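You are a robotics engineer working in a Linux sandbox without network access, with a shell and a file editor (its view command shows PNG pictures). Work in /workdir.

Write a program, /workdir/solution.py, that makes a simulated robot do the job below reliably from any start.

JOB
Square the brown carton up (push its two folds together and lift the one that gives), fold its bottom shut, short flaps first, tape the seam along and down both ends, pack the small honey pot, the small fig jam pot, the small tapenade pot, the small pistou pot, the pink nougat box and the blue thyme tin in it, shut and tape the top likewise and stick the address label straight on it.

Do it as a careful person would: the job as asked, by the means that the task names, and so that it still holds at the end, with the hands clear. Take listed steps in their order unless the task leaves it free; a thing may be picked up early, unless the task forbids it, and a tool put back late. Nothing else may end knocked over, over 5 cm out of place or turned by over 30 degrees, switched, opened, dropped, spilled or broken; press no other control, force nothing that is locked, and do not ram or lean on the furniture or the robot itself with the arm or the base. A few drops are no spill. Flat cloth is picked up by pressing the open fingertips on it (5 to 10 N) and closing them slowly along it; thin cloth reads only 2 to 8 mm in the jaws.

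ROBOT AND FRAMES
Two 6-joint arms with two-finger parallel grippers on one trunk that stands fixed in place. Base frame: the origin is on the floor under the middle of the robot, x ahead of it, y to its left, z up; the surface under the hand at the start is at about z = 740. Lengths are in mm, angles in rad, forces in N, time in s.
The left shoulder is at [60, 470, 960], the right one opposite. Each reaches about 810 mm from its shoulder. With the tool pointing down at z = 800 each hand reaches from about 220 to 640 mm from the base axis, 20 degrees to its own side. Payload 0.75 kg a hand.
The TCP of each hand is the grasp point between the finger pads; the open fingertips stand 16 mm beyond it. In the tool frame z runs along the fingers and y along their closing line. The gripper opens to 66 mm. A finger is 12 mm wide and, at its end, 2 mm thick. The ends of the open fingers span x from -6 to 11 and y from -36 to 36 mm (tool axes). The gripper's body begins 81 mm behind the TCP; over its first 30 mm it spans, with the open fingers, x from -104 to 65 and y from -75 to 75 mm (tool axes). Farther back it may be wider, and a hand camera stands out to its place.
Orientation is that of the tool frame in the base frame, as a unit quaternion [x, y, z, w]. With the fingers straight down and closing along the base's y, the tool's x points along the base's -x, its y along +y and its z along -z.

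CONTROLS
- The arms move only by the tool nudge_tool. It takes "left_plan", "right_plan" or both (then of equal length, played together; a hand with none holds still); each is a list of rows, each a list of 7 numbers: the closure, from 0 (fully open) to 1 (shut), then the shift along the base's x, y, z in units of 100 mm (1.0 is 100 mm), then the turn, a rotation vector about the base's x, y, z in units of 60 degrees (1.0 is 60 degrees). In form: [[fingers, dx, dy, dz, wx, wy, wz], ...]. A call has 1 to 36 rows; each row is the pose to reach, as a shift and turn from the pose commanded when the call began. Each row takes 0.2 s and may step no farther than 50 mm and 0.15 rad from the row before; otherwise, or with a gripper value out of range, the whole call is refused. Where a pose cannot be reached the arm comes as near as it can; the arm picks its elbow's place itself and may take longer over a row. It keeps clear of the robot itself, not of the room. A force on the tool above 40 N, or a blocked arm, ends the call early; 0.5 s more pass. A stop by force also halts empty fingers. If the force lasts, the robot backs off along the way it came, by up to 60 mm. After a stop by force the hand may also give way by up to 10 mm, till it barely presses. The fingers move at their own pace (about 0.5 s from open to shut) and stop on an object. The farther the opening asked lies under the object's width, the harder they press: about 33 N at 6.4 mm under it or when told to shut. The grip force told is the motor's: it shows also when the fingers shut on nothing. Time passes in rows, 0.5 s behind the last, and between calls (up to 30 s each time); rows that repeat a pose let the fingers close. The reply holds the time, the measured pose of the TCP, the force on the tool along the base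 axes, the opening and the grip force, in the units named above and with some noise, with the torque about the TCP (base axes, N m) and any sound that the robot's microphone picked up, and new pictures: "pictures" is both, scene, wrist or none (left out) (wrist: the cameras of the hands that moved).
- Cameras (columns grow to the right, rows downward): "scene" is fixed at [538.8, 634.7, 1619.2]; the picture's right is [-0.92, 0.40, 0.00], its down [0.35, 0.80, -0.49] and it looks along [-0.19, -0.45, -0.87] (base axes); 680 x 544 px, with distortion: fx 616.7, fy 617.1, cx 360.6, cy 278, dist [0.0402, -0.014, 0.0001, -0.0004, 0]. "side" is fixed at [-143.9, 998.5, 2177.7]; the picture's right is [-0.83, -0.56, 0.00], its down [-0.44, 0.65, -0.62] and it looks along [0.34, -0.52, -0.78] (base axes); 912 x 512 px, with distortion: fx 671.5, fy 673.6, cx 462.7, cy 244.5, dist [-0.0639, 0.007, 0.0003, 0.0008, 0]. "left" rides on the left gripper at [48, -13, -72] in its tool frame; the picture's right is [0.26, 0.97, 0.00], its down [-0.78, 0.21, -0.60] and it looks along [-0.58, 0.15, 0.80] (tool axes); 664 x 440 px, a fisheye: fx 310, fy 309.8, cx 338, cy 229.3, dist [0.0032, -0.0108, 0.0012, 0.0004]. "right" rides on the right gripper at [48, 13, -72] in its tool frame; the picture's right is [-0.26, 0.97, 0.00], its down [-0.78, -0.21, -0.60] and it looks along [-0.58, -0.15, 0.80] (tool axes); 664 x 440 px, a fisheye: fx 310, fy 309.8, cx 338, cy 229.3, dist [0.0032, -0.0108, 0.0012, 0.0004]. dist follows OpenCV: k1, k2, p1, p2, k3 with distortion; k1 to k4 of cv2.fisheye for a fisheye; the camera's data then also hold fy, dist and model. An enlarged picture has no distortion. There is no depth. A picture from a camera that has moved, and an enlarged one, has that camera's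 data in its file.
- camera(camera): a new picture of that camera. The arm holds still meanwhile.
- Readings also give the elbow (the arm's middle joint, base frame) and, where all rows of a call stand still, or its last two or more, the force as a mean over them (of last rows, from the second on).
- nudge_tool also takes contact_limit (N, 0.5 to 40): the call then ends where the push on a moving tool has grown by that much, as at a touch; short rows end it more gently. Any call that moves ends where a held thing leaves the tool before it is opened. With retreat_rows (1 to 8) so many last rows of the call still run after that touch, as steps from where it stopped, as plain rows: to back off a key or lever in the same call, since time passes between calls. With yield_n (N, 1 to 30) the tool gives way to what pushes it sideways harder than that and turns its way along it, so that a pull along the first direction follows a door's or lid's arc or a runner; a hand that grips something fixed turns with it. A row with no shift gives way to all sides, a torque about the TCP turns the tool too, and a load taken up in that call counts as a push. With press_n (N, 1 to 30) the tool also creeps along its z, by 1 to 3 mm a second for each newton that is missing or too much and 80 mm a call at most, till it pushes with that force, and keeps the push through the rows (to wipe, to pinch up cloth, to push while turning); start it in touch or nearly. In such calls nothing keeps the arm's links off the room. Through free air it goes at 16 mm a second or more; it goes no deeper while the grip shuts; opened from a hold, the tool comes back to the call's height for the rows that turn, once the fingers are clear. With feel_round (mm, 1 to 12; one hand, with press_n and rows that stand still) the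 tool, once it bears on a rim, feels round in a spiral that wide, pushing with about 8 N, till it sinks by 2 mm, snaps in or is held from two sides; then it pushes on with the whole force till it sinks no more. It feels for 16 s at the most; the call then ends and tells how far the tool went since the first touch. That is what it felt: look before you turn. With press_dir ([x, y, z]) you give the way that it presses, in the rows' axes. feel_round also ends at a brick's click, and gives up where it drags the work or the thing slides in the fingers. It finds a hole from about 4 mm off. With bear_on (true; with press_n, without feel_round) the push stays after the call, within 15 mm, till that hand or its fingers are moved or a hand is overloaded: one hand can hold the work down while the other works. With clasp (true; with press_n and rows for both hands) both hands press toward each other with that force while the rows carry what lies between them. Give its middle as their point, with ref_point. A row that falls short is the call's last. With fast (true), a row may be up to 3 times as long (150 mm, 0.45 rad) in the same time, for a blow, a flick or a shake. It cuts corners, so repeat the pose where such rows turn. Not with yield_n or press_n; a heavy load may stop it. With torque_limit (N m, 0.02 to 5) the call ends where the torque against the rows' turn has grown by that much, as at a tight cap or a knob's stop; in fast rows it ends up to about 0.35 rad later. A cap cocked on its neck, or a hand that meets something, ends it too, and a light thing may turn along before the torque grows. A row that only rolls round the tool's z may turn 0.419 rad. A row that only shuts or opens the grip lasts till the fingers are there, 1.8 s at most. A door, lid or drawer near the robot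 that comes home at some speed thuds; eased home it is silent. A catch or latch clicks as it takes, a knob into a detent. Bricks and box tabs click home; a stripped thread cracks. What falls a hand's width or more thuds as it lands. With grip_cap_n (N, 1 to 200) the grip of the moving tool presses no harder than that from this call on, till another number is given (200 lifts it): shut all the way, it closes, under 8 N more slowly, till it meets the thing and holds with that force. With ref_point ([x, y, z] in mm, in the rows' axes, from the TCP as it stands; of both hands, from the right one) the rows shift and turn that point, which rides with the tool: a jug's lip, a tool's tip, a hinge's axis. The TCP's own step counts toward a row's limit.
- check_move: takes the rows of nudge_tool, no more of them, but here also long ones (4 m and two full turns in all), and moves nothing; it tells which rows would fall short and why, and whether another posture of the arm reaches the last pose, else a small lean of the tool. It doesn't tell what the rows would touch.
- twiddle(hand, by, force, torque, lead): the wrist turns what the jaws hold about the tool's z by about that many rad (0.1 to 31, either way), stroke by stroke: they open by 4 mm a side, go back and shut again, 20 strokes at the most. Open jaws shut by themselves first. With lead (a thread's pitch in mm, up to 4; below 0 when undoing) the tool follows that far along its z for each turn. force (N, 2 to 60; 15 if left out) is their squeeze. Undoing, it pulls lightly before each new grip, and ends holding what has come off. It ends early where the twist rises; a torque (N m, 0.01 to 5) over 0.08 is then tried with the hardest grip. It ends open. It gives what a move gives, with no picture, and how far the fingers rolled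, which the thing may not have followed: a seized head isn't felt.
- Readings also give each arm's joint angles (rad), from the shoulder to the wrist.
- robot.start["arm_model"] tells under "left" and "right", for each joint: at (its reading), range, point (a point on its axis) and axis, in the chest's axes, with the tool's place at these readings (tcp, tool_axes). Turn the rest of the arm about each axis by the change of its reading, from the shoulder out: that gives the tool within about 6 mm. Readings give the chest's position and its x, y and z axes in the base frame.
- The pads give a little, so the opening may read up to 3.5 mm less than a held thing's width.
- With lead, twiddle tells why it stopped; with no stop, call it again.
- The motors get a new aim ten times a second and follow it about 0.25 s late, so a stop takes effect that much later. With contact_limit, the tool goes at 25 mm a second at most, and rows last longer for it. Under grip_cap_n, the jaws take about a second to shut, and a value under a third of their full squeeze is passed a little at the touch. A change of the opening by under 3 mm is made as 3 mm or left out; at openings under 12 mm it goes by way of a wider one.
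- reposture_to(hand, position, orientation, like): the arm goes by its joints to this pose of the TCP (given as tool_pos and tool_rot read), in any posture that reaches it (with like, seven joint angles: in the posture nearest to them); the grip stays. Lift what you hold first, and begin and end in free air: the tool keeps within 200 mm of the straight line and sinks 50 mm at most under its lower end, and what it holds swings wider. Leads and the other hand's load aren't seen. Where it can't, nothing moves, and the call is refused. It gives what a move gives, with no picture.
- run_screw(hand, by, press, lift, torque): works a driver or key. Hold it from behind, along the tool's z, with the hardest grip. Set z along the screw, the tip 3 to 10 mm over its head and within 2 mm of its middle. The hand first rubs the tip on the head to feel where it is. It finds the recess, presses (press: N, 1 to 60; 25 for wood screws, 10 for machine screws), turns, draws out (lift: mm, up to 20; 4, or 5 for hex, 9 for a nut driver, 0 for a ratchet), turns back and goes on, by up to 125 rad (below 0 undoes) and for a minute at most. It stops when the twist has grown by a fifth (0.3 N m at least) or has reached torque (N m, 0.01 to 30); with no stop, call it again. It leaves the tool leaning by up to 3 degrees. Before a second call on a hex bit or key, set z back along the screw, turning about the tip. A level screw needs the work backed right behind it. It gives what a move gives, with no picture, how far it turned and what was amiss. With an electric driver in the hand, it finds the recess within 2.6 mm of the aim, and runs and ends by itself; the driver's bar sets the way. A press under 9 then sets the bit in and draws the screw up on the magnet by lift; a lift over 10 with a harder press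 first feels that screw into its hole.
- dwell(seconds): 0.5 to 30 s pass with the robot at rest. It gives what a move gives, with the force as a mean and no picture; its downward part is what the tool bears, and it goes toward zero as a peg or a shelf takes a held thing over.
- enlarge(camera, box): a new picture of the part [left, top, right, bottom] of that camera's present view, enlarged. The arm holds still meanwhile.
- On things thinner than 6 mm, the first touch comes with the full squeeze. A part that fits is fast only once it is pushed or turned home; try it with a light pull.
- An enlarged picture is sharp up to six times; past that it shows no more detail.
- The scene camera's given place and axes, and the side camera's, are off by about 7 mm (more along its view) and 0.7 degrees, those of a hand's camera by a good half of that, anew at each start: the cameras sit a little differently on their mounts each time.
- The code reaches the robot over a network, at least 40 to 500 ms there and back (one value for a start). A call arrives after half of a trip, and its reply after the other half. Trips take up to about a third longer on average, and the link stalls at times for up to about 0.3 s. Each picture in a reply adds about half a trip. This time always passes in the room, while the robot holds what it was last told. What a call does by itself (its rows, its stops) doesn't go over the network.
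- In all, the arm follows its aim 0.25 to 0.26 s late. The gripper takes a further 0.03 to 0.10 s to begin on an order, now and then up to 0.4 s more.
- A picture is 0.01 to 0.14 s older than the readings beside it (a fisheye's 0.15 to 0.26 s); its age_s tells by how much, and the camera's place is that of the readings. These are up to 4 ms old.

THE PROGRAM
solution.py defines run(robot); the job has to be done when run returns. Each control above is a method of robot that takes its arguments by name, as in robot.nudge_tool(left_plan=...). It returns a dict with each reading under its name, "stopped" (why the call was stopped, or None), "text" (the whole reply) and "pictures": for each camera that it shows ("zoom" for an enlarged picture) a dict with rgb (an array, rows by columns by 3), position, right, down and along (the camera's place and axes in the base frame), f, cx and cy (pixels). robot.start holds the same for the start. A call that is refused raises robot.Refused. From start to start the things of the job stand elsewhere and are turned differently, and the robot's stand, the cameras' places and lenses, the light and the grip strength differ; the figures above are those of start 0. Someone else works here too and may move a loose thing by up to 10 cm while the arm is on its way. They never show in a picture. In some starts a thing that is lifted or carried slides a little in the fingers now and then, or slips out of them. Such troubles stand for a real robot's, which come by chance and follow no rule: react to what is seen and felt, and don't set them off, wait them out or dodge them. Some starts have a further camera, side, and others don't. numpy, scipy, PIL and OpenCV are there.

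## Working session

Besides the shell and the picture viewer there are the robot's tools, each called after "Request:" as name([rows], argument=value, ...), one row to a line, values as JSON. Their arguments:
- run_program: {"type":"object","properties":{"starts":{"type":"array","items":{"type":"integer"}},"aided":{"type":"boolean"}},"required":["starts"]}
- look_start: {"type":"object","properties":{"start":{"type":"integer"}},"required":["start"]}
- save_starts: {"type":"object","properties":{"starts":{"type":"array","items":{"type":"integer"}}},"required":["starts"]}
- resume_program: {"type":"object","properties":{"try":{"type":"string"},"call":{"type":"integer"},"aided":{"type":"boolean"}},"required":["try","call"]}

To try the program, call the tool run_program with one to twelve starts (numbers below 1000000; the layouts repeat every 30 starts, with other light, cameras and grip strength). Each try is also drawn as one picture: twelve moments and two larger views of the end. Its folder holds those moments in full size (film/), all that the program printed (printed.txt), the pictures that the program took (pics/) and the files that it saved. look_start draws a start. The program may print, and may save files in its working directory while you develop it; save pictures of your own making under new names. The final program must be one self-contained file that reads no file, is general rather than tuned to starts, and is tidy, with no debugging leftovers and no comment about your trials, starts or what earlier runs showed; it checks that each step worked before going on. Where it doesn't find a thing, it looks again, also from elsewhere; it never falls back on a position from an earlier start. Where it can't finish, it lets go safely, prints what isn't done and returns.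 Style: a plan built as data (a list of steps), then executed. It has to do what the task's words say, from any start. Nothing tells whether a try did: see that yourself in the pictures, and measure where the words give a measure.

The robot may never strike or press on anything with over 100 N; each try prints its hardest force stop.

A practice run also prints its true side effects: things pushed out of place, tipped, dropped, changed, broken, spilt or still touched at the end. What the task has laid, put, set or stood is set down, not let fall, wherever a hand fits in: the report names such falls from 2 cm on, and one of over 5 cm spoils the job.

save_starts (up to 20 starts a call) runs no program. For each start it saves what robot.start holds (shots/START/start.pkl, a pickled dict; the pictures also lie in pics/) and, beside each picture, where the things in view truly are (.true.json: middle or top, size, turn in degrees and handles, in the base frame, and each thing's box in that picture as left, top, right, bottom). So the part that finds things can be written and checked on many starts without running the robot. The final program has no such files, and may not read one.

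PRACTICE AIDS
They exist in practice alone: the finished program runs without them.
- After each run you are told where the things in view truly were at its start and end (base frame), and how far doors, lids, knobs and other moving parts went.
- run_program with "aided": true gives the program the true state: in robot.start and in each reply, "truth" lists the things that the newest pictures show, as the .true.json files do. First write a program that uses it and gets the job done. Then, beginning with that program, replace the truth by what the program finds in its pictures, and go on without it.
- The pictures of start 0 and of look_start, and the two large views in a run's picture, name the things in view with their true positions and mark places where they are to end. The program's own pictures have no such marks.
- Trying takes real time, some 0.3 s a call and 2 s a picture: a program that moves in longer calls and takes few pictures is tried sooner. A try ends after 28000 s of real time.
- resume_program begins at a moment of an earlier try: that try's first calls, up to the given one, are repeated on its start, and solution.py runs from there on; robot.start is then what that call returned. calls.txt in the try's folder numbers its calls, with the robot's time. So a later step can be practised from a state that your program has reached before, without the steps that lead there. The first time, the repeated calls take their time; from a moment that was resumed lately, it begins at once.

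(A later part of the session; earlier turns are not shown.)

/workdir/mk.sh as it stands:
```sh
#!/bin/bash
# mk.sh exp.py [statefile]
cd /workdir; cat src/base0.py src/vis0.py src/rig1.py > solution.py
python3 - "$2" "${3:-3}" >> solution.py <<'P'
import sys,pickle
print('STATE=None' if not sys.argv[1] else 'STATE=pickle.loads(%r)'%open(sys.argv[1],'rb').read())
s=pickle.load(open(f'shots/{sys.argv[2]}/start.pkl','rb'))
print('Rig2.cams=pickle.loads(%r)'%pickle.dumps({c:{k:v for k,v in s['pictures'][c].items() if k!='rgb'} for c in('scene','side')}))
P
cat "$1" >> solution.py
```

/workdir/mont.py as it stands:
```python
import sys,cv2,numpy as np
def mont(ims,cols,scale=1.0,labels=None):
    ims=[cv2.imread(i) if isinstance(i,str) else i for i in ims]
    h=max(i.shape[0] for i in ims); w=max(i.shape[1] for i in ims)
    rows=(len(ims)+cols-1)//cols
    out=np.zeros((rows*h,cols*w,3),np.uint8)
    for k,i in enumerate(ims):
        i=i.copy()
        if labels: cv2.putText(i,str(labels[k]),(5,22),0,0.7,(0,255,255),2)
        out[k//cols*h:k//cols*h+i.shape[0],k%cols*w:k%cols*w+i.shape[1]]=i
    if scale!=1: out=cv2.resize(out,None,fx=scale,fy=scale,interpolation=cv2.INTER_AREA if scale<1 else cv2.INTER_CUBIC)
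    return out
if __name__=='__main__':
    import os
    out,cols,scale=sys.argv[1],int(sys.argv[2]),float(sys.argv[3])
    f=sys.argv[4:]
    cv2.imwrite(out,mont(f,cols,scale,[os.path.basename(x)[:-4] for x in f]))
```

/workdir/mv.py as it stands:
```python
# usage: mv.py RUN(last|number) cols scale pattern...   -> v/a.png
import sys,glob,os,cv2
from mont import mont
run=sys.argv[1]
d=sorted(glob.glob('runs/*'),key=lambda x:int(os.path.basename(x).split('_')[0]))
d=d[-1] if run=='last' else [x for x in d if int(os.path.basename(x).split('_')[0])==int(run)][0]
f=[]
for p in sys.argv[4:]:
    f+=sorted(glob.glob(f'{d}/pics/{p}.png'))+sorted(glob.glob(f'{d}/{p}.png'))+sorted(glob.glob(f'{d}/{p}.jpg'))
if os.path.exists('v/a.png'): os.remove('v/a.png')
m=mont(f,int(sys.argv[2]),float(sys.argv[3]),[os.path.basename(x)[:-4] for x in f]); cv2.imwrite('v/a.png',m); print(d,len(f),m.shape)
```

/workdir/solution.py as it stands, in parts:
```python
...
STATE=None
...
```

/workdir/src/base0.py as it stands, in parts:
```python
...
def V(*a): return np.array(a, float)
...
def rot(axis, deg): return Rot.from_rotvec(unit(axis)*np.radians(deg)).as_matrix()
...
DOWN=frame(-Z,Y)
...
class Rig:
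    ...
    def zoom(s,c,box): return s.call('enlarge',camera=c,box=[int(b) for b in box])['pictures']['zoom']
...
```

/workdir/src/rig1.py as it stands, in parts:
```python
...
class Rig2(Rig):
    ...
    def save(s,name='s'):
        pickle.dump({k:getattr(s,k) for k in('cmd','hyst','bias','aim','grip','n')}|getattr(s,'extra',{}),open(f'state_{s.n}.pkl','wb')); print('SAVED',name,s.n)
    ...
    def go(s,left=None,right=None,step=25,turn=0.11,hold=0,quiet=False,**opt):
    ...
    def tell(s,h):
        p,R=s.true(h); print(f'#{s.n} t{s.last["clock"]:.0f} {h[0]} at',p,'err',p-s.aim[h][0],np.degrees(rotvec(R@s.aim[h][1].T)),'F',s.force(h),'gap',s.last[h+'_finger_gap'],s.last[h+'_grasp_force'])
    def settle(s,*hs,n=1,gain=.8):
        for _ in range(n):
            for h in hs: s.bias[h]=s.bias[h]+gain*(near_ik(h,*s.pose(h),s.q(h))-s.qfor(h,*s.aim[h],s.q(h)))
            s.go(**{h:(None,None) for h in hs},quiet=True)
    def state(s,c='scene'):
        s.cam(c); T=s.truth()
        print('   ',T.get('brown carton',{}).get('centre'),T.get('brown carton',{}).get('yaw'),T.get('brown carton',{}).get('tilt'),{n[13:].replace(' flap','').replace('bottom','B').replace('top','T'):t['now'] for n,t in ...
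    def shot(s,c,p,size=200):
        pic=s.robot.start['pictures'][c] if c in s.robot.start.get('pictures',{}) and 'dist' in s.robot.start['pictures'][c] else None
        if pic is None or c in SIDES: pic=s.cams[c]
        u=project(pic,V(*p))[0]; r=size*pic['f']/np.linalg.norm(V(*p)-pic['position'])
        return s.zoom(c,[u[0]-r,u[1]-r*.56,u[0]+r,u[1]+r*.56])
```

View /workdir/v/a.png

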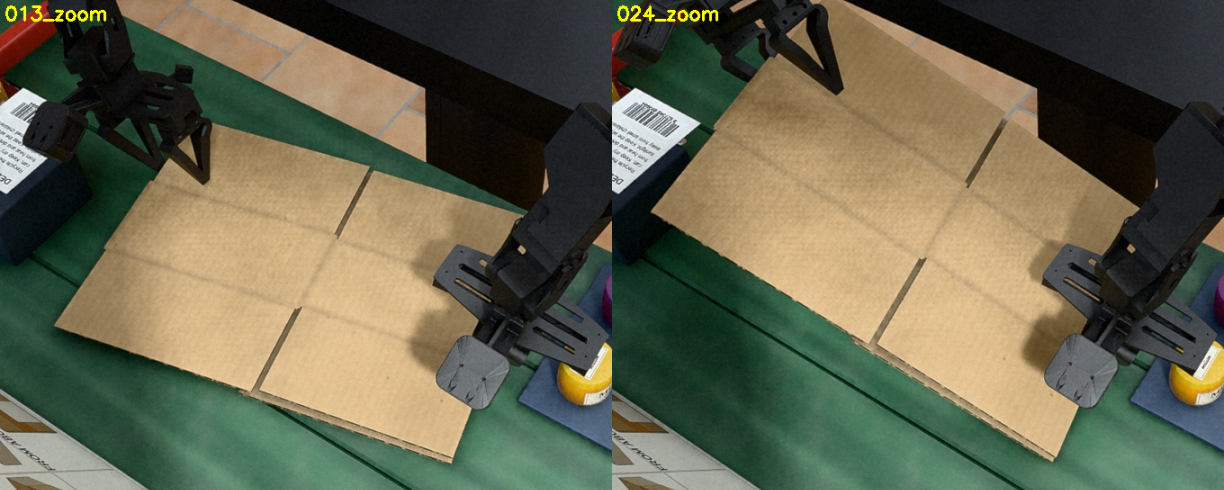

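```bash
cd /workdir; cat >> src/rig1.py <<'E'
def tip(p,R,y=0): return (V(*p)-16*R[:,2]-y*R[:,1],R)
E
cat > exp/e5.py <<'E'
def run(robot):
    g=Rig2(robot)
    A=rot(X,-15)@DOWN; B=rot(X,15)@DOWN
    g.go(left=(*tip((420,180,800),A),1),right=(*tip((420,-110,800),B),1),quiet=True); g.settle('left','right')
    g.go(left=tip((420,180,740),A),right=tip((420,-110,738),B),step=15,quiet=True)
    g.go(left=tip((360,180,740),A),right=tip((355,-110,738),B),step=10,quiet=True)
    g.go(left=tip((365,180,800),A),right=(*tip((365,-110,800),B),0),quiet=True); T=g.state(); c=V(*T['brown carton']['centre']); c[2]=740; Q=rot(Z,T['brown carton']['yaw']+90)
    W=lambda y,z: c+Q@V(0,y,z)
    A=Q@rot(X,-10)@DOWN; B=Q@rot(X,20)@DOWN
    g.go(left=tip(W(120,30),A),right=tip(W(-310,30),B,-33),quiet=True); g.settle('left','right')
    g.go(left=tip(W(120,-1),A),right=tip(W(-310,-1),B,-33),step=10,quiet=True); g.save()
    for d in (8,16,22):
        g.go(left=tip(W(108-d,-1),A),right=tip(W(-295+d,0),B,-33),step=5)
    g.state()
    for a in (5,10,20,35,50):
        t=np.radians(a); g.go(right=tip(W(-105-190*np.cos(t)+22,190*np.sin(t)),Q@rot(X,20+a*.4)@DOWN,-33),step=8); g.state()
    g.shot('scene',W(-90,40),300); g.save()
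E
./mk.sh exp/e5.py
```

```text
(no output)
```

Request:
run_program(starts=[3], aided=true)

```text
start 3: the program ran to its end; ended at 34 s after 24 calls; force stops 0; side effects: pc carton right is still touched; pc carton left is still touched; picture: runs/011_start3/film.png
truly, at the start (base frame, mm): brown carton middle [440.0, 125.0, 742.0], turned -90.0 degrees; small honey pot middle [395.0, 328.0, 769.0], turned -179.0 degrees; brown carton inside top [400.0, 125.0, 838.0], turned -90.0 degrees; small fig jam pot middle [307.0, 326.0, 769.0], turned -179.0 degrees; small tapenade pot middle [393.0, 410.0, 769.0], turned -179.0 degrees; small pistou pot middle [305.0, 408.0, 769.0], turned -179.0 degrees; pink nougat box middle [392.0, 492.0, 762.0], turned -179.0 degrees; blue thyme tin middle [304.0, 490.0, 765.0], turned -179.0 degrees; address label middle [492.0, -265.0, 815.0], turned -90.0 degrees; brown carton back bottom flap middle [346.0, -65.0, 752.0], turned to 0.0 degrees (shut 90.0, open 0.0); brown carton back wall middle [440.0, -65.0, 752.0], turned to 178.0 degrees (shut 90.0, open 0.0); brown carton left bottom flap middle [350.0, 135.0, 749.0], turned to 0.0 degrees (shut 90.0, open 0.0); brown carton front bottom flap middle [346.0, 125.0, 742.0], turned to 0.0 degrees (shut 90.0, open 0.0); brown carton left wall middle [440.0, 135.0, 749.0], turned to 2.0 degrees (shut 90.0, open 0.0); preserves board middle [349.0, 409.0, 744.0], turned -179.0 degrees; brown carton back top flap middle [534.0, -65.0, 752.0], turned to 0.0 degrees (shut 90.0, open 0.0)
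truly, at the end (base frame, mm): brown carton middle [391.0, 117.0, 793.0], turned -90.0 degrees; small honey pot middle [395.0, 328.0, 769.0], turned -179.0 degrees; brown carton inside top [352.0, 164.0, 877.0], turned -90.0 degrees; small fig jam pot middle [307.0, 326.0, 769.0], turned -179.0 degrees; small tapenade pot middle [393.0, 410.0, 769.0], turned -179.0 degrees; small pistou pot middle [305.0, 408.0, 769.0], turned -179.0 degrees; pink nougat box middle [392.0, 492.0, 762.0], turned -179.0 degrees; blue thyme tin middle [304.0, 490.0, 765.0], turned -179.0 degrees; address label middle [492.0, -265.0, 815.0], turned -90.0 degrees; brown carton back wall middle [392.0, -43.0, 896.0], turned to 177.9 degrees (shut 90.0, open 0.0); brown carton left wall middle [391.0, 129.0, 795.0], turned to 2.1 degrees (shut 90.0, open 0.0); brown carton back top flap middle [485.0, -43.0, 896.0], turned to 0.0 degrees (shut 90.0, open 0.0); brown carton back bottom flap middle [298.0, -43.0, 896.0], turned to 0.0 degrees (shut 90.0, open 0.0); brown carton left top flap middle [481.0, 129.0, 795.0], turned to 0.0 degrees (shut 90.0, open 0.0); brown carton left bottom flap middle [301.0, 129.0, 795.0], turned to 0.0 degrees (shut 90.0, open 0.0); brown carton front top flap middle [485.0, 117.0, 793.0], turned to -0.0 degrees (shut 90.0, open 0.0)
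truly, parts that move: brown carton back bottom flap turns from 90 (shut) to 0 (open) degrees: 0 at the start, 0 to 0 on the way, 0 at the end; brown carton back wall turns from 90 (shut) to 0 (open) degrees: 178 at the start, 177.9 to 178 on the way, 177.9 at the end; brown carton left bottom flap turns from 90 (shut) to 0 (open) degrees: 0 at the start, 0 to 0 on the way, 0 at the end; brown carton front bottom flap turns from 90 (shut) to 0 (open) degrees: 0 at the start, 0 to 0 on the way, 0 at the end; brown carton left wall turns from 90 (shut) to 0 (open) degrees: 2 at the start, 2 to 2.1 on the way, 2.1 at the end; brown carton back top flap turns from 90 (shut) to 0 (open) degrees: 0 at the start, 0 to 0 on the way, 0 at the end; brown carton left top flap turns from 90 (shut) to 0 (open) degrees: 0 at the start, 0 to 0 on the way, 0 at the end; brown carton front top flap turns from 90 (shut) to 0 (open) degrees: 0 at the start, 0 to 0 on the way, -0 at the end
    [389.0, 121.0, 742.0] -90.0 0 {'left wall': 2.0, 'back wall': 178.0, 'left B': 0.0, 'back B': 0.0, 'front B': 0.0, 'left T': 0.0, 'back T': 0.0}
SAVED s 9
#10 t17 l at [393.2 232.5 756. ] err [4.2 8.8 1.2] [0.4 0.3 0.9] F [-8.1 10.9  8.5] gap 0.0 25.0
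#10 t17 r at [ 390.4 -145.3  766.8] err [ 1.4 -4.8  0.5] [-0.4 -0.4  0.2] F [-5.5 -7.8  2.4] gap 66.0 0.0
#11 t19 l at [393.5 232.4 755.9] err [ 4.5 16.6  1.2] [0.9 0.7 1.1] F [-12.4  17.8  14.5] gap 0.0 25.2
#11 t19 r at [ 392.1 -145.   765.2] err [  3.1 -12.5  -1.1] [-0.8 -0.  -0.1] F [ -8.9 -13.7   6.8] gap 66.0 0.1
#12 t20 l at [393.7 232.3 755.9] err [ 4.7 22.5  1.1] [1.1 1.1 1.7] F [-14.6  21.5  18.1] gap 0.0 25.1
#12 t20 r at [ 395.1 -144.2  762. ] err [  6.1 -17.7  -4.4] [-1.3  0.2 -0.6] F [ -7.8 -16.5   5.3] gap 66.0 0.1
    [390.0, 123.0, 742.0] -90.0 0 {'back wall': 178.0, 'left wall': 2.0, 'back T': 0.0, 'back B': 0.0, 'left T': 0.0, 'left B': 0.0, 'front T': 0.0}
#14 t22 r at [ 397.9 -144.8  777. ] err [  8.9 -18.1  -6.7] [-1.5  0.2 -1.2] F [ 8.  -3.3 -6. ] gap 66.0 0.2
    [391.0, 122.0, 746.0] -89.0 2 {'back wall': 178.0, 'left wall': 2.0, 'back T': 0.0, 'back B': 0.0, 'left T': 0.0, 'left B': 0.0, 'front T': 0.0}
#16 t24 r at [ 399.5 -144.3  795.6] err [ 10.5 -18.8  -5.5] [-1.7 -0.2 -1.1] F [ 7.9 -2.4 -4.5] gap 66.0 0.4
    [391.0, 122.0, 751.0] -89.0 4 {'back wall': 178.0, 'left wall': 2.0, 'back T': 0.0, 'back B': 0.0, 'left T': 0.0, 'left B': 0.0, 'front T': 0.0}
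#18 t27 r at [ 396.6 -131.5  830.6] err [  7.6 -12.6  -4.1] [-0.9  0.  -1.3] F [ 4.9 -0.8 -4.9] gap 66.0 0.0
    [392.0, 120.0, 764.0] -90.0 12 {'back wall': 178.0, 'left wall': 2.0, 'back T': 0.0, 'back B': 0.0, 'left T': 0.0, 'left B': 0.0, 'front T': -0.0}
#20 t29 r at [ 396.  -102.2  879.4] err [ 7.  -3.  -1.3] [-0.3 -0.2 -0.6] F [-0.2 -0.9 -4.7] gap 66.0 0.0
    [392.0, 114.0, 781.0] -90.0 22 {'back wall': 177.9, 'left wall': 2.1, 'back T': 0.0, 'back B': 0.0, 'left T': 0.0, 'left B': 0.0, 'front T': -0.0}
#22 t32 r at [395.  -68.8 918.6] err [ 6.   0.3 -0.4] [-0.2 -0.7 -0. ] F [-1.  -2.6 -4.2] gap 66.0 0.1
    [391.0, 117.0, 793.0] -90.0 29 {'back wall': 177.9, 'left wall': 2.1, 'back T': 0.0, 'back B': 0.0, 'left T': 0.0, 'left B': 0.0, 'front T': -0.0}
SAVED s 24
```

```bash
cd /workdir; cat > exp/e6.py <<'E'
def run(robot):
    g=Rig2(robot,state=STATE); c=V(389,121,740); Q=np.eye(3)
    W=lambda y,z: c+Q@V(0,y,z)
    A=Q@rot(X,-10)@DOWN; B=Q@rot(X,20)@DOWN
    g.go(left=tip(W(90,1),A),right=tip(W(-295+16,0),B,-33),step=5)
    g.zoom('right',[120,130,330,270])
    for d,zl,zr in ((24,4,3),(32,8,6),(40,11,9),(46,14,12)):
        g.go(left=tip(W(108-d,zl)+V(d*.25,0,0),A),right=tip(W(-295+d,zr)+V(d*.25,0,0),B,-33),step=5,hold=8); g.state()
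    for z in (20,30,45):
        g.go(right=tip(W(-295+d,z)+V(d*.25,0,0),B,-33),step=3,hold=5); g.state()
    g.zoom('right',[120,130,330,270])
E
./mk.sh exp/e6.py runs/011_start3/state_9.pkl
```

```text
(no output)
```

Request:
resume_program(try="runs/011_start3", call=9, aided=true)

```text
start 3: the program ran to its end; ended at 43 s after 17 calls; force stops 0; side effects: pc carton right is still touched; pc carton left is still touched; picture: runs/012_start3/film.png
truly, at the start (base frame, mm): brown carton middle [440.0, 125.0, 742.0], turned -90.0 degrees; small honey pot middle [395.0, 328.0, 769.0], turned -179.0 degrees; brown carton inside top [400.0, 125.0, 838.0], turned -90.0 degrees; small fig jam pot middle [307.0, 326.0, 769.0], turned -179.0 degrees; small tapenade pot middle [393.0, 410.0, 769.0], turned -179.0 degrees; small pistou pot middle [305.0, 408.0, 769.0], turned -179.0 degrees; pink nougat box middle [392.0, 492.0, 762.0], turned -179.0 degrees; blue thyme tin middle [304.0, 490.0, 765.0], turned -179.0 degrees; address label middle [492.0, -265.0, 815.0], turned -90.0 degrees; brown carton back bottom flap middle [346.0, -65.0, 752.0], turned to 0.0 degrees (shut 90.0, open 0.0); brown carton back wall middle [440.0, -65.0, 752.0], turned to 178.0 degrees (shut 90.0, open 0.0); brown carton left bottom flap middle [350.0, 135.0, 749.0], turned to 0.0 degrees (shut 90.0, open 0.0); brown carton front bottom flap middle [346.0, 125.0, 742.0], turned to 0.0 degrees (shut 90.0, open 0.0); brown carton left wall middle [440.0, 135.0, 749.0], turned to 2.0 degrees (shut 90.0, open 0.0); preserves board middle [349.0, 409.0, 744.0], turned -179.0 degrees; brown carton back top flap middle [534.0, -65.0, 752.0], turned to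 0.0 degrees (shut 90.0, open 0.0)
truly, at the end (base frame, mm): brown carton middle [415.0, 119.0, 753.0], turned -89.0 degrees; small honey pot middle [395.0, 328.0, 769.0], turned -179.0 degrees; brown carton inside top [376.0, 126.0, 850.0], turned -89.0 degrees; small fig jam pot middle [307.0, 326.0, 769.0], turned -179.0 degrees; small tapenade pot middle [393.0, 410.0, 769.0], turned -179.0 degrees; small pistou pot middle [305.0, 408.0, 769.0], turned -179.0 degrees; pink nougat box middle [392.0, 492.0, 762.0], turned -179.0 degrees; blue thyme tin middle [304.0, 490.0, 765.0], turned -179.0 degrees; address label middle [492.0, -265.0, 815.0], turned -90.0 degrees; brown carton back wall middle [419.0, -70.0, 779.0], turned to 178.0 degrees (shut 90.0, open 0.0); brown carton left wall middle [415.0, 129.0, 759.0], turned to 2.0 degrees (shut 90.0, open 0.0); brown carton back top flap middle [512.0, -68.0, 779.0], turned to 0.0 degrees (shut 90.0, open 0.0); brown carton back bottom flap middle [325.0, -71.0, 780.0], turned to 0.0 degrees (shut 90.0, open 0.0); brown carton left top flap middle [505.0, 131.0, 759.0], turned to 0.0 degrees (shut 90.0, open 0.0); brown carton left bottom flap middle [325.0, 128.0, 760.0], turned to 0.0 degrees (shut 90.0, open 0.0); brown carton front top flap middle [509.0, 120.0, 752.0], turned to 0.1 degrees (shut 90.0, open 0.0)
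truly, parts that move: brown carton back bottom flap turns from 90 (shut) to 0 (open) degrees: 0 at the start, 0 to 0 on the way, 0 at the end; brown carton back wall turns from 90 (shut) to 0 (open) degrees: 178 at the start, 178 to 178 on the way, 178 at the end; brown carton left bottom flap turns from 90 (shut) to 0 (open) degrees: 0 at the start, 0 to 0 on the way, 0 at the end; brown carton front bottom flap turns from 90 (shut) to 0 (open) degrees: 0 at the start, 0 to 0 on the way, 0 at the end; brown carton left wall turns from 90 (shut) to 0 (open) degrees: 2 at the start, 2 to 2 on the way, 2 at the end; brown carton back top flap turns from 90 (shut) to 0 (open) degrees: 0 at the start, 0 to 0 on the way, 0 at the end; brown carton left top flap turns from 90 (shut) to 0 (open) degrees: 0 at the start, 0 to 0 on the way, 0 at the end; brown carton front top flap turns from 90 (shut) to 0 (open) degrees: 0 at the start, 0 to 0.1 on the way, 0.1 at the end
#10 t18 l at [390.9 228.  755.8] err [ 1.9 14.3 -0.9] [0.9 1.1 0.5] F [-12.4  15.5  11. ] gap 0.0 24.8
#10 t18 r at [ 393.5 -147.6  763.4] err [  4.5 -15.1  -2.9] [-1.2  0.1 -0.1] F [ -7.3 -14.6   4.2] gap 66.0 0.4
#12 t21 l at [395.8 227.  756.1] err [ 0.8 19.2 -3.7] [1.6 1.7 0.6] F [-13.3  19.1   9.5] gap 0.0 25.2
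#12 t21 r at [ 402.8 -147.9  762.4] err [  7.8 -23.5  -6.9] [-1.9  0.2 -0.6] F [ -7.7 -18.2   2.8] gap 66.0 0.3
    [396.0, 118.0, 742.0] -89.0 0 {'back wall': 178.0, 'left wall': 2.0, 'back T': 0.0, 'back B': 0.0, 'left T': 0.0, 'left B': 0.0, 'front T': 0.0}
#14 t25 l at [403.  227.5 756.3] err [ 6.  27.8 -7.4] [2.  1.3 1.1] F [-9.1 20.7  2.6] gap 0.0 24.7
#14 t25 r at [ 409.8 -147.2  762.4] err [ 12.8 -30.8  -9.9] [-2.6  0.4 -1.2] F [ -7.6 -20.6   3.3] gap 66.0 0.4
    [403.0, 118.0, 742.0] -89.0 0 {'back wall': 178.0, 'left wall': 2.0, 'back T': 0.0, 'back B': 0.0, 'left T': 0.0, 'left B': 0.0, 'front T': 0.0}
#16 t28 l at [408.1 227.8 757.8] err [ 9.1 36.  -9. ] [2.5 1.5 1.6] F [-9.9 25.7  2.3] gap 0.0 25.1
#16 t28 r at [ 415.8 -147.   762.7] err [ 16.8 -38.5 -12.7] [-2.8  0.6 -1.9] F [ -8.9 -25.9   2. ] gap 66.0 0.2
    [409.0, 119.0, 743.0] -89.0 0 {'back wall': 178.0, 'left wall': 2.0, 'back T': 0.0, 'back B': 0.0, 'left T': 0.0, 'left B': 0.0, 'front T': 0.1}
#18 t32 l at [411.5 227.9 758.7] err [ 11.   42.1 -11.1] [2.9 1.8 1.9] F [-9.2 27.8  1.4] gap 0.0 24.5
#18 t32 r at [ 420.3 -146.8  763.6] err [ 19.8 -44.3 -14.7] [-3.4  0.7 -2.2] F [ -8.5 -27.    2.7] gap 66.0 0.2
    [412.0, 118.0, 744.0] -89.0 1 {'back wall': 178.0, 'left wall': 2.0, 'back T': 0.0, 'back B': 0.0, 'left T': 0.0, 'left B': 0.0, 'front T': 0.1}
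#20 t35 r at [ 419.9 -146.7  767.1] err [ 19.4 -44.2 -19.2] [-3.6  1.4 -2.4] F [ -1.5 -22.4  -6.3] gap 66.0 0.0
    [413.0, 118.0, 745.0] -89.0 1 {'back wall': 178.0, 'left wall': 2.0, 'back T': 0.0, 'back B': 0.0, 'left T': 0.0, 'left B': 0.0, 'front T': 0.1}
#22 t38 r at [ 422.3 -146.3  780.4] err [ 21.8 -43.9 -15.9] [-3.4  0.6 -2. ] F [ -1.1 -22.2  -6.4] gap 66.0 0.3
    [414.0, 118.0, 749.0] -89.0 2 {'back wall': 178.0, 'left wall': 2.0, 'back T': 0.0, 'back B': 0.0, 'left T': 0.0, 'left B': 0.0, 'front T': 0.1}
#24 t42 r at [ 424.  -145.2  796.8] err [ 23.5 -42.7 -14.5] [-3.4  0.7 -2.1] F [ -0.2 -22.6  -4. ] gap 66.0 0.5
    [415.0, 119.0, 753.0] -89.0 5 {'back wall': 178.0, 'left wall': 2.0, 'back T': 0.0, 'back B': 0.0, 'left T': 0.0, 'left B': 0.0, 'front T': 0.1}
```

```bash
cd /workdir; python3 mv.py last 2 0.9 '*zoom'
```

```text
runs/012_start3 2 (598, 1195, 3)
```

View /workdir/v/a.png

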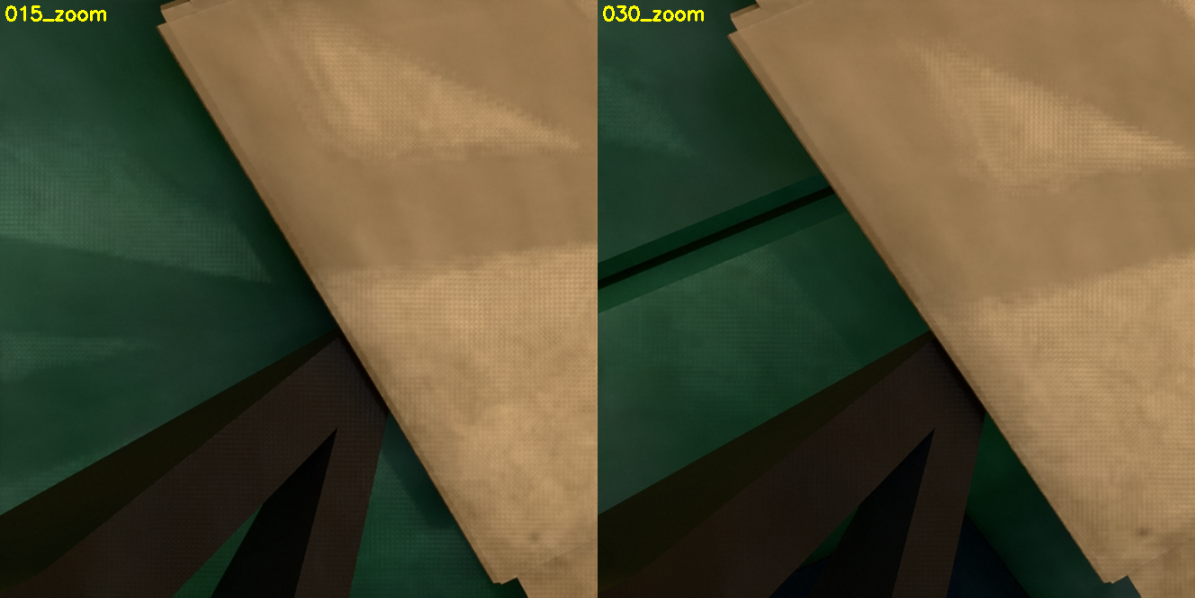

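```bash
cd /workdir
cat > exp/e6.py <<'E'
def run(robot):
    g=Rig2(robot,state=STATE); c=V(389,121,740); Q=np.eye(3)
    W=lambda y,z: c+Q@V(0,y,z)
    A=Q@rot(X,-32)@DOWN; B=Q@rot(X,20)@DOWN
    g.go(left=tip(W(115,8),A),right=tip(W(-305,12),B,-33),step=5,quiet=True)
    g.go(left=tip(W(112,4),A),right=tip(W(-302,10),B,-33),step=5,quiet=True); g.settle('left','right',n=2); g.tell('left'); g.tell('right')
    for d,zl,zr in ((10,4,10),(24,6,13),(40,11,19)):
        g.go(left=tip(W(106-d,zl)+V(d*.0,0,0),A),right=tip(W(-295+d,zr),B,-33),step=5,hold=4); g.state()
    g.zoom('right',[120,130,330,270]); g.zoom('left',[230,130,440,270])
    for z in (35,55):
        g.go(right=tip(W(-295+d,z),B,-33),step=3,hold=5); g.state()
E
./mk.sh exp/e6.py runs/011_start3/state_9.pkl
```

```text
(no output)
```

Request:
resume_program(try="runs/011_start3", call=9, aided=true)

```text
start 3: the program ran to its end; ended at 38 s after 16 calls; force stops 3, the hardest at 44 N; side effects: pc honey is still touched; picture: runs/013_start3/film.png
truly, at the start (base frame, mm): brown carton middle [440.0, 125.0, 742.0], turned -90.0 degrees; small honey pot middle [395.0, 328.0, 769.0], turned -179.0 degrees; brown carton inside top [400.0, 125.0, 838.0], turned -90.0 degrees; small fig jam pot middle [307.0, 326.0, 769.0], turned -179.0 degrees; small tapenade pot middle [393.0, 410.0, 769.0], turned -179.0 degrees; small pistou pot middle [305.0, 408.0, 769.0], turned -179.0 degrees; pink nougat box middle [392.0, 492.0, 762.0], turned -179.0 degrees; blue thyme tin middle [304.0, 490.0, 765.0], turned -179.0 degrees; address label middle [492.0, -265.0, 815.0], turned -90.0 degrees; brown carton back bottom flap middle [346.0, -65.0, 752.0], turned to 0.0 degrees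 (shut 90.0, open 0.0); brown carton back wall middle [440.0, -65.0, 752.0], turned to 178.0 degrees (shut 90.0, open 0.0); brown carton left bottom flap middle [350.0, 135.0, 749.0], turned to 0.0 degrees (shut 90.0, open 0.0); brown carton front bottom flap middle [346.0, 125.0, 742.0], turned to 0.0 degrees (shut 90.0, open 0.0); brown carton left wall middle [440.0, 135.0, 749.0], turned to 2.0 degrees (shut 90.0, open 0.0); preserves board middle [349.0, 409.0, 744.0], turned -179.0 degrees; brown carton back top flap middle [534.0, -65.0, 752.0], turned to 0.0 degrees (shut 90.0, open 0.0)
truly, at the end (base frame, mm): brown carton middle [389.0, 156.0, 742.0], turned -91.0 degrees; small honey pot middle [397.0, 304.0, 778.0], turned -180.0 degrees; small fig jam pot middle [307.0, 326.0, 769.0], turned -179.0 degrees; small tapenade pot middle [394.0, 409.0, 769.0], turned -179.0 degrees; small pistou pot middle [306.0, 408.0, 769.0], turned -179.0 degrees; pink nougat box middle [392.0, 491.0, 762.0], turned -179.0 degrees; blue thyme tin middle [304.0, 490.0, 765.0], turned -179.0 degrees; address label middle [492.0, -265.0, 815.0], turned -90.0 degrees; brown carton left wall middle [389.0, 166.0, 749.0], turned to 2.0 degrees (shut 90.0, open 0.0); brown carton left top flap middle [479.0, 164.0, 749.0], turned to 0.0 degrees (shut 90.0, open 0.0); brown carton front top flap middle [482.0, 154.0, 742.0], turned to -0.0 degrees (shut 90.0, open 0.0); brown carton back wall middle [385.0, -34.0, 752.0], turned to 178.0 degrees (shut 90.0, open 0.0); brown carton left bottom flap middle [299.0, 168.0, 749.0], turned to 0.0 degrees (shut 90.0, open 0.0); brown carton front bottom flap middle [295.0, 158.0, 742.0], turned to 0.0 degrees (shut 90.0, open 0.0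); brown carton back top flap middle [479.0, -36.0, 752.0], turned to 0.0 degrees (shut 90.0, open 0.0); brown carton back bottom flap middle [291.0, -32.0, 752.0], turned to 0.0 degrees (shut 90.0, open 0.0)
truly, parts that move: brown carton back bottom flap turns from 90 (shut) to 0 (open) degrees: 0 at the start, 0 to 0 on the way, 0 at the end; brown carton back wall turns from 90 (shut) to 0 (open) degrees: 178 at the start, 178 to 178 on the way, 178 at the end; brown carton left bottom flap turns from 90 (shut) to 0 (open) degrees: 0 at the start, 0 to 0 on the way, 0 at the end; brown carton front bottom flap turns from 90 (shut) to 0 (open) degrees: 0 at the start, 0 to 0 on the way, 0 at the end; brown carton left wall turns from 90 (shut) to 0 (open) degrees: 2 at the start, 2 to 2 on the way, 2 at the end; brown carton back top flap turns from 90 (shut) to 0 (open) degrees: 0 at the start, 0 to 0 on the way, 0 at the end; brown carton right bottom flap turns from 90 (shut) to 0 (open) degrees: -0 at the start, -0 to -0 on the way, -0 at the end; brown carton left top flap turns from 90 (shut) to 0 (open) degrees: 0 at the start, 0 to 0 on the way, 0 at the end
6.0 0.0
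    ['stops so far: 2, the hardest at 44 N', 'stopped in row 4 (left hand): the force on the tool passed its limit at 42 N (the readings are from after the stop); the commanded pose is now the measured one']
   STOPPED stopped in row 4 (left hand): the force on the tool passed its limit at 42 N (the readings are from after the stop); the commanded pose is now the measured one
#14 t22 l at [399.1 239.8 768.5] err [0. 0. 0.] [0. 0. 0.] F [-0.3 -0.1  4.4] gap 0.0 0.1
#14 t22 r at [ 393.5 -144.3  769.8] err [0. 0. 0.] [0. 0. 0.] F [ 4.9  5.  -1.9] gap 66.0 0.1
    [390.0, 125.0, 742.0] -91.0 0 {'back wall': 178.0, 'left wall': 2.0, 'back T': 0.0, 'right B': -0.0, 'back B': 0.0, 'left T': 0.0, 'left B': 0.0}
    ['stops so far: 3, the hardest at 44 N', 'stopped in row 5 (left hand): the force on the tool passed its limit at 40 N (the readings are from after the stop); the commanded pose is now the measured one']
   STOPPED stopped in row 5 (left hand): the force on the tool passed its limit at 40 N (the readings are from after the stop); the commanded pose is now the measured one
#16 t25 l at [403.8 237.3 768.8] err [0. 0. 0.] [0. 0. 0.] F [ 1.3 -1.4  3.6] gap 0.0 0.0
#16 t25 r at [ 395.5 -135.8  768.3] err [0. 0. 0.] [0. 0. 0.] F [ 3.5  3.7 -0.3] gap 66.0 0.1
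    [390.0, 134.0, 742.0] -91.0 0 {'back wall': 178.0, 'left wall': 2.0, 'back T': 0.0, 'left T': 0.0, 'right B': -0.0, 'back B': 0.0, 'front T': 0.0}
    ['stops so far: 3, the hardest at 44 N']
#18 t29 l at [398.4 186.2 771.2] err [ 9.4 -9.3  6.6] [-0.6 -3.2 -1.2] F [ 0.  -0.5 14.9] gap 0.0 0.0
#18 t29 r at [ 391.6 -109.9  775.5] err [ 2.6 -1.4 -9.9] [ 0.2 -0.5 -0.3] F [-5.7 -6.4  1.6] gap 66.0 0.0
    [389.0, 156.0, 742.0] -91.0 0 {'left wall': 2.0, 'back wall': 178.0, 'left T': 0.0, 'front T': -0.0, 'left B': 0.0, 'front B': 0.0, 'back T': 0.0, 'right B': -0.0}
    ['stops so far: 3, the hardest at 44 N']
#22 t34 r at [ 392.5 -107.8  790.8] err [  3.5   0.7 -10.5] [-0.2 -0.6 -0.3] F [-0.1 -0.9 -4.4] gap 66.0 0.0
    [389.0, 156.0, 742.0] -91.0 0 {'left wall': 2.0, 'left T': 0.0, 'back wall': 178.0, 'front T': -0.0, 'left B': 0.0, 'front B': 0.0, 'back T': 0.0, 'right B': -0.0}
    ['stops so far: 3, the hardest at 44 N']
#24 t37 r at [ 393.  -105.1  810.6] err [  4.    3.4 -10.7] [ 0.5 -0.7 -0.4] F [ 3.   1.4 -4.6] gap 66.0 0.1
    [389.0, 156.0, 742.0] -91.0 0 {'left wall': 2.0, 'left T': 0.0, 'front T': -0.0, 'back wall': 178.0, 'left B': 0.0, 'front B': 0.0, 'back T': 0.0, 'right B': -0.0}
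```

```bash
cd /workdir; python3 mv.py last 2 0.7 '*zoom'
```

```text
runs/013_start3 2 (465, 930, 3)
```

View /workdir/v/a.png

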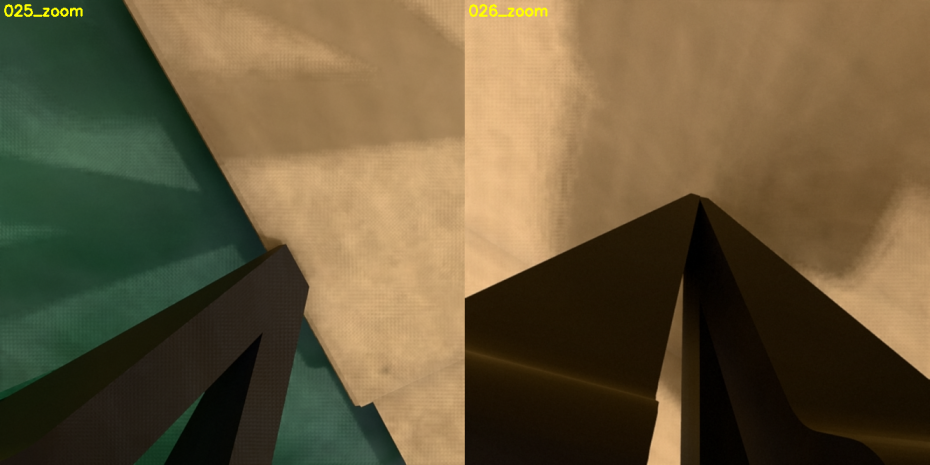

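```bash
cd /workdir; ls; ls exp src runs; nproc; free -g
```

```text
cal1.py
cal2.py
dev.py
exp
mk.sh
mont.py
mv.py
pics
pr.sh
runs
shots
solution.py
src
start0
t1.py
v
exp:
e1.py
e2.py
e3.py
e4.py
e5.py
e6.py

runs:
003_start0
004_start3
005_start3
006_start3
007_start3
008_start3
009_start3
010_start3
011_start3
012_start3
013_start3

src:
base0.py
rig1.py
vis0.py
2
               total        used        free      shared  buff/cache   available
Mem:               3           0           3           0           0           3
Swap:              0           0           0
```

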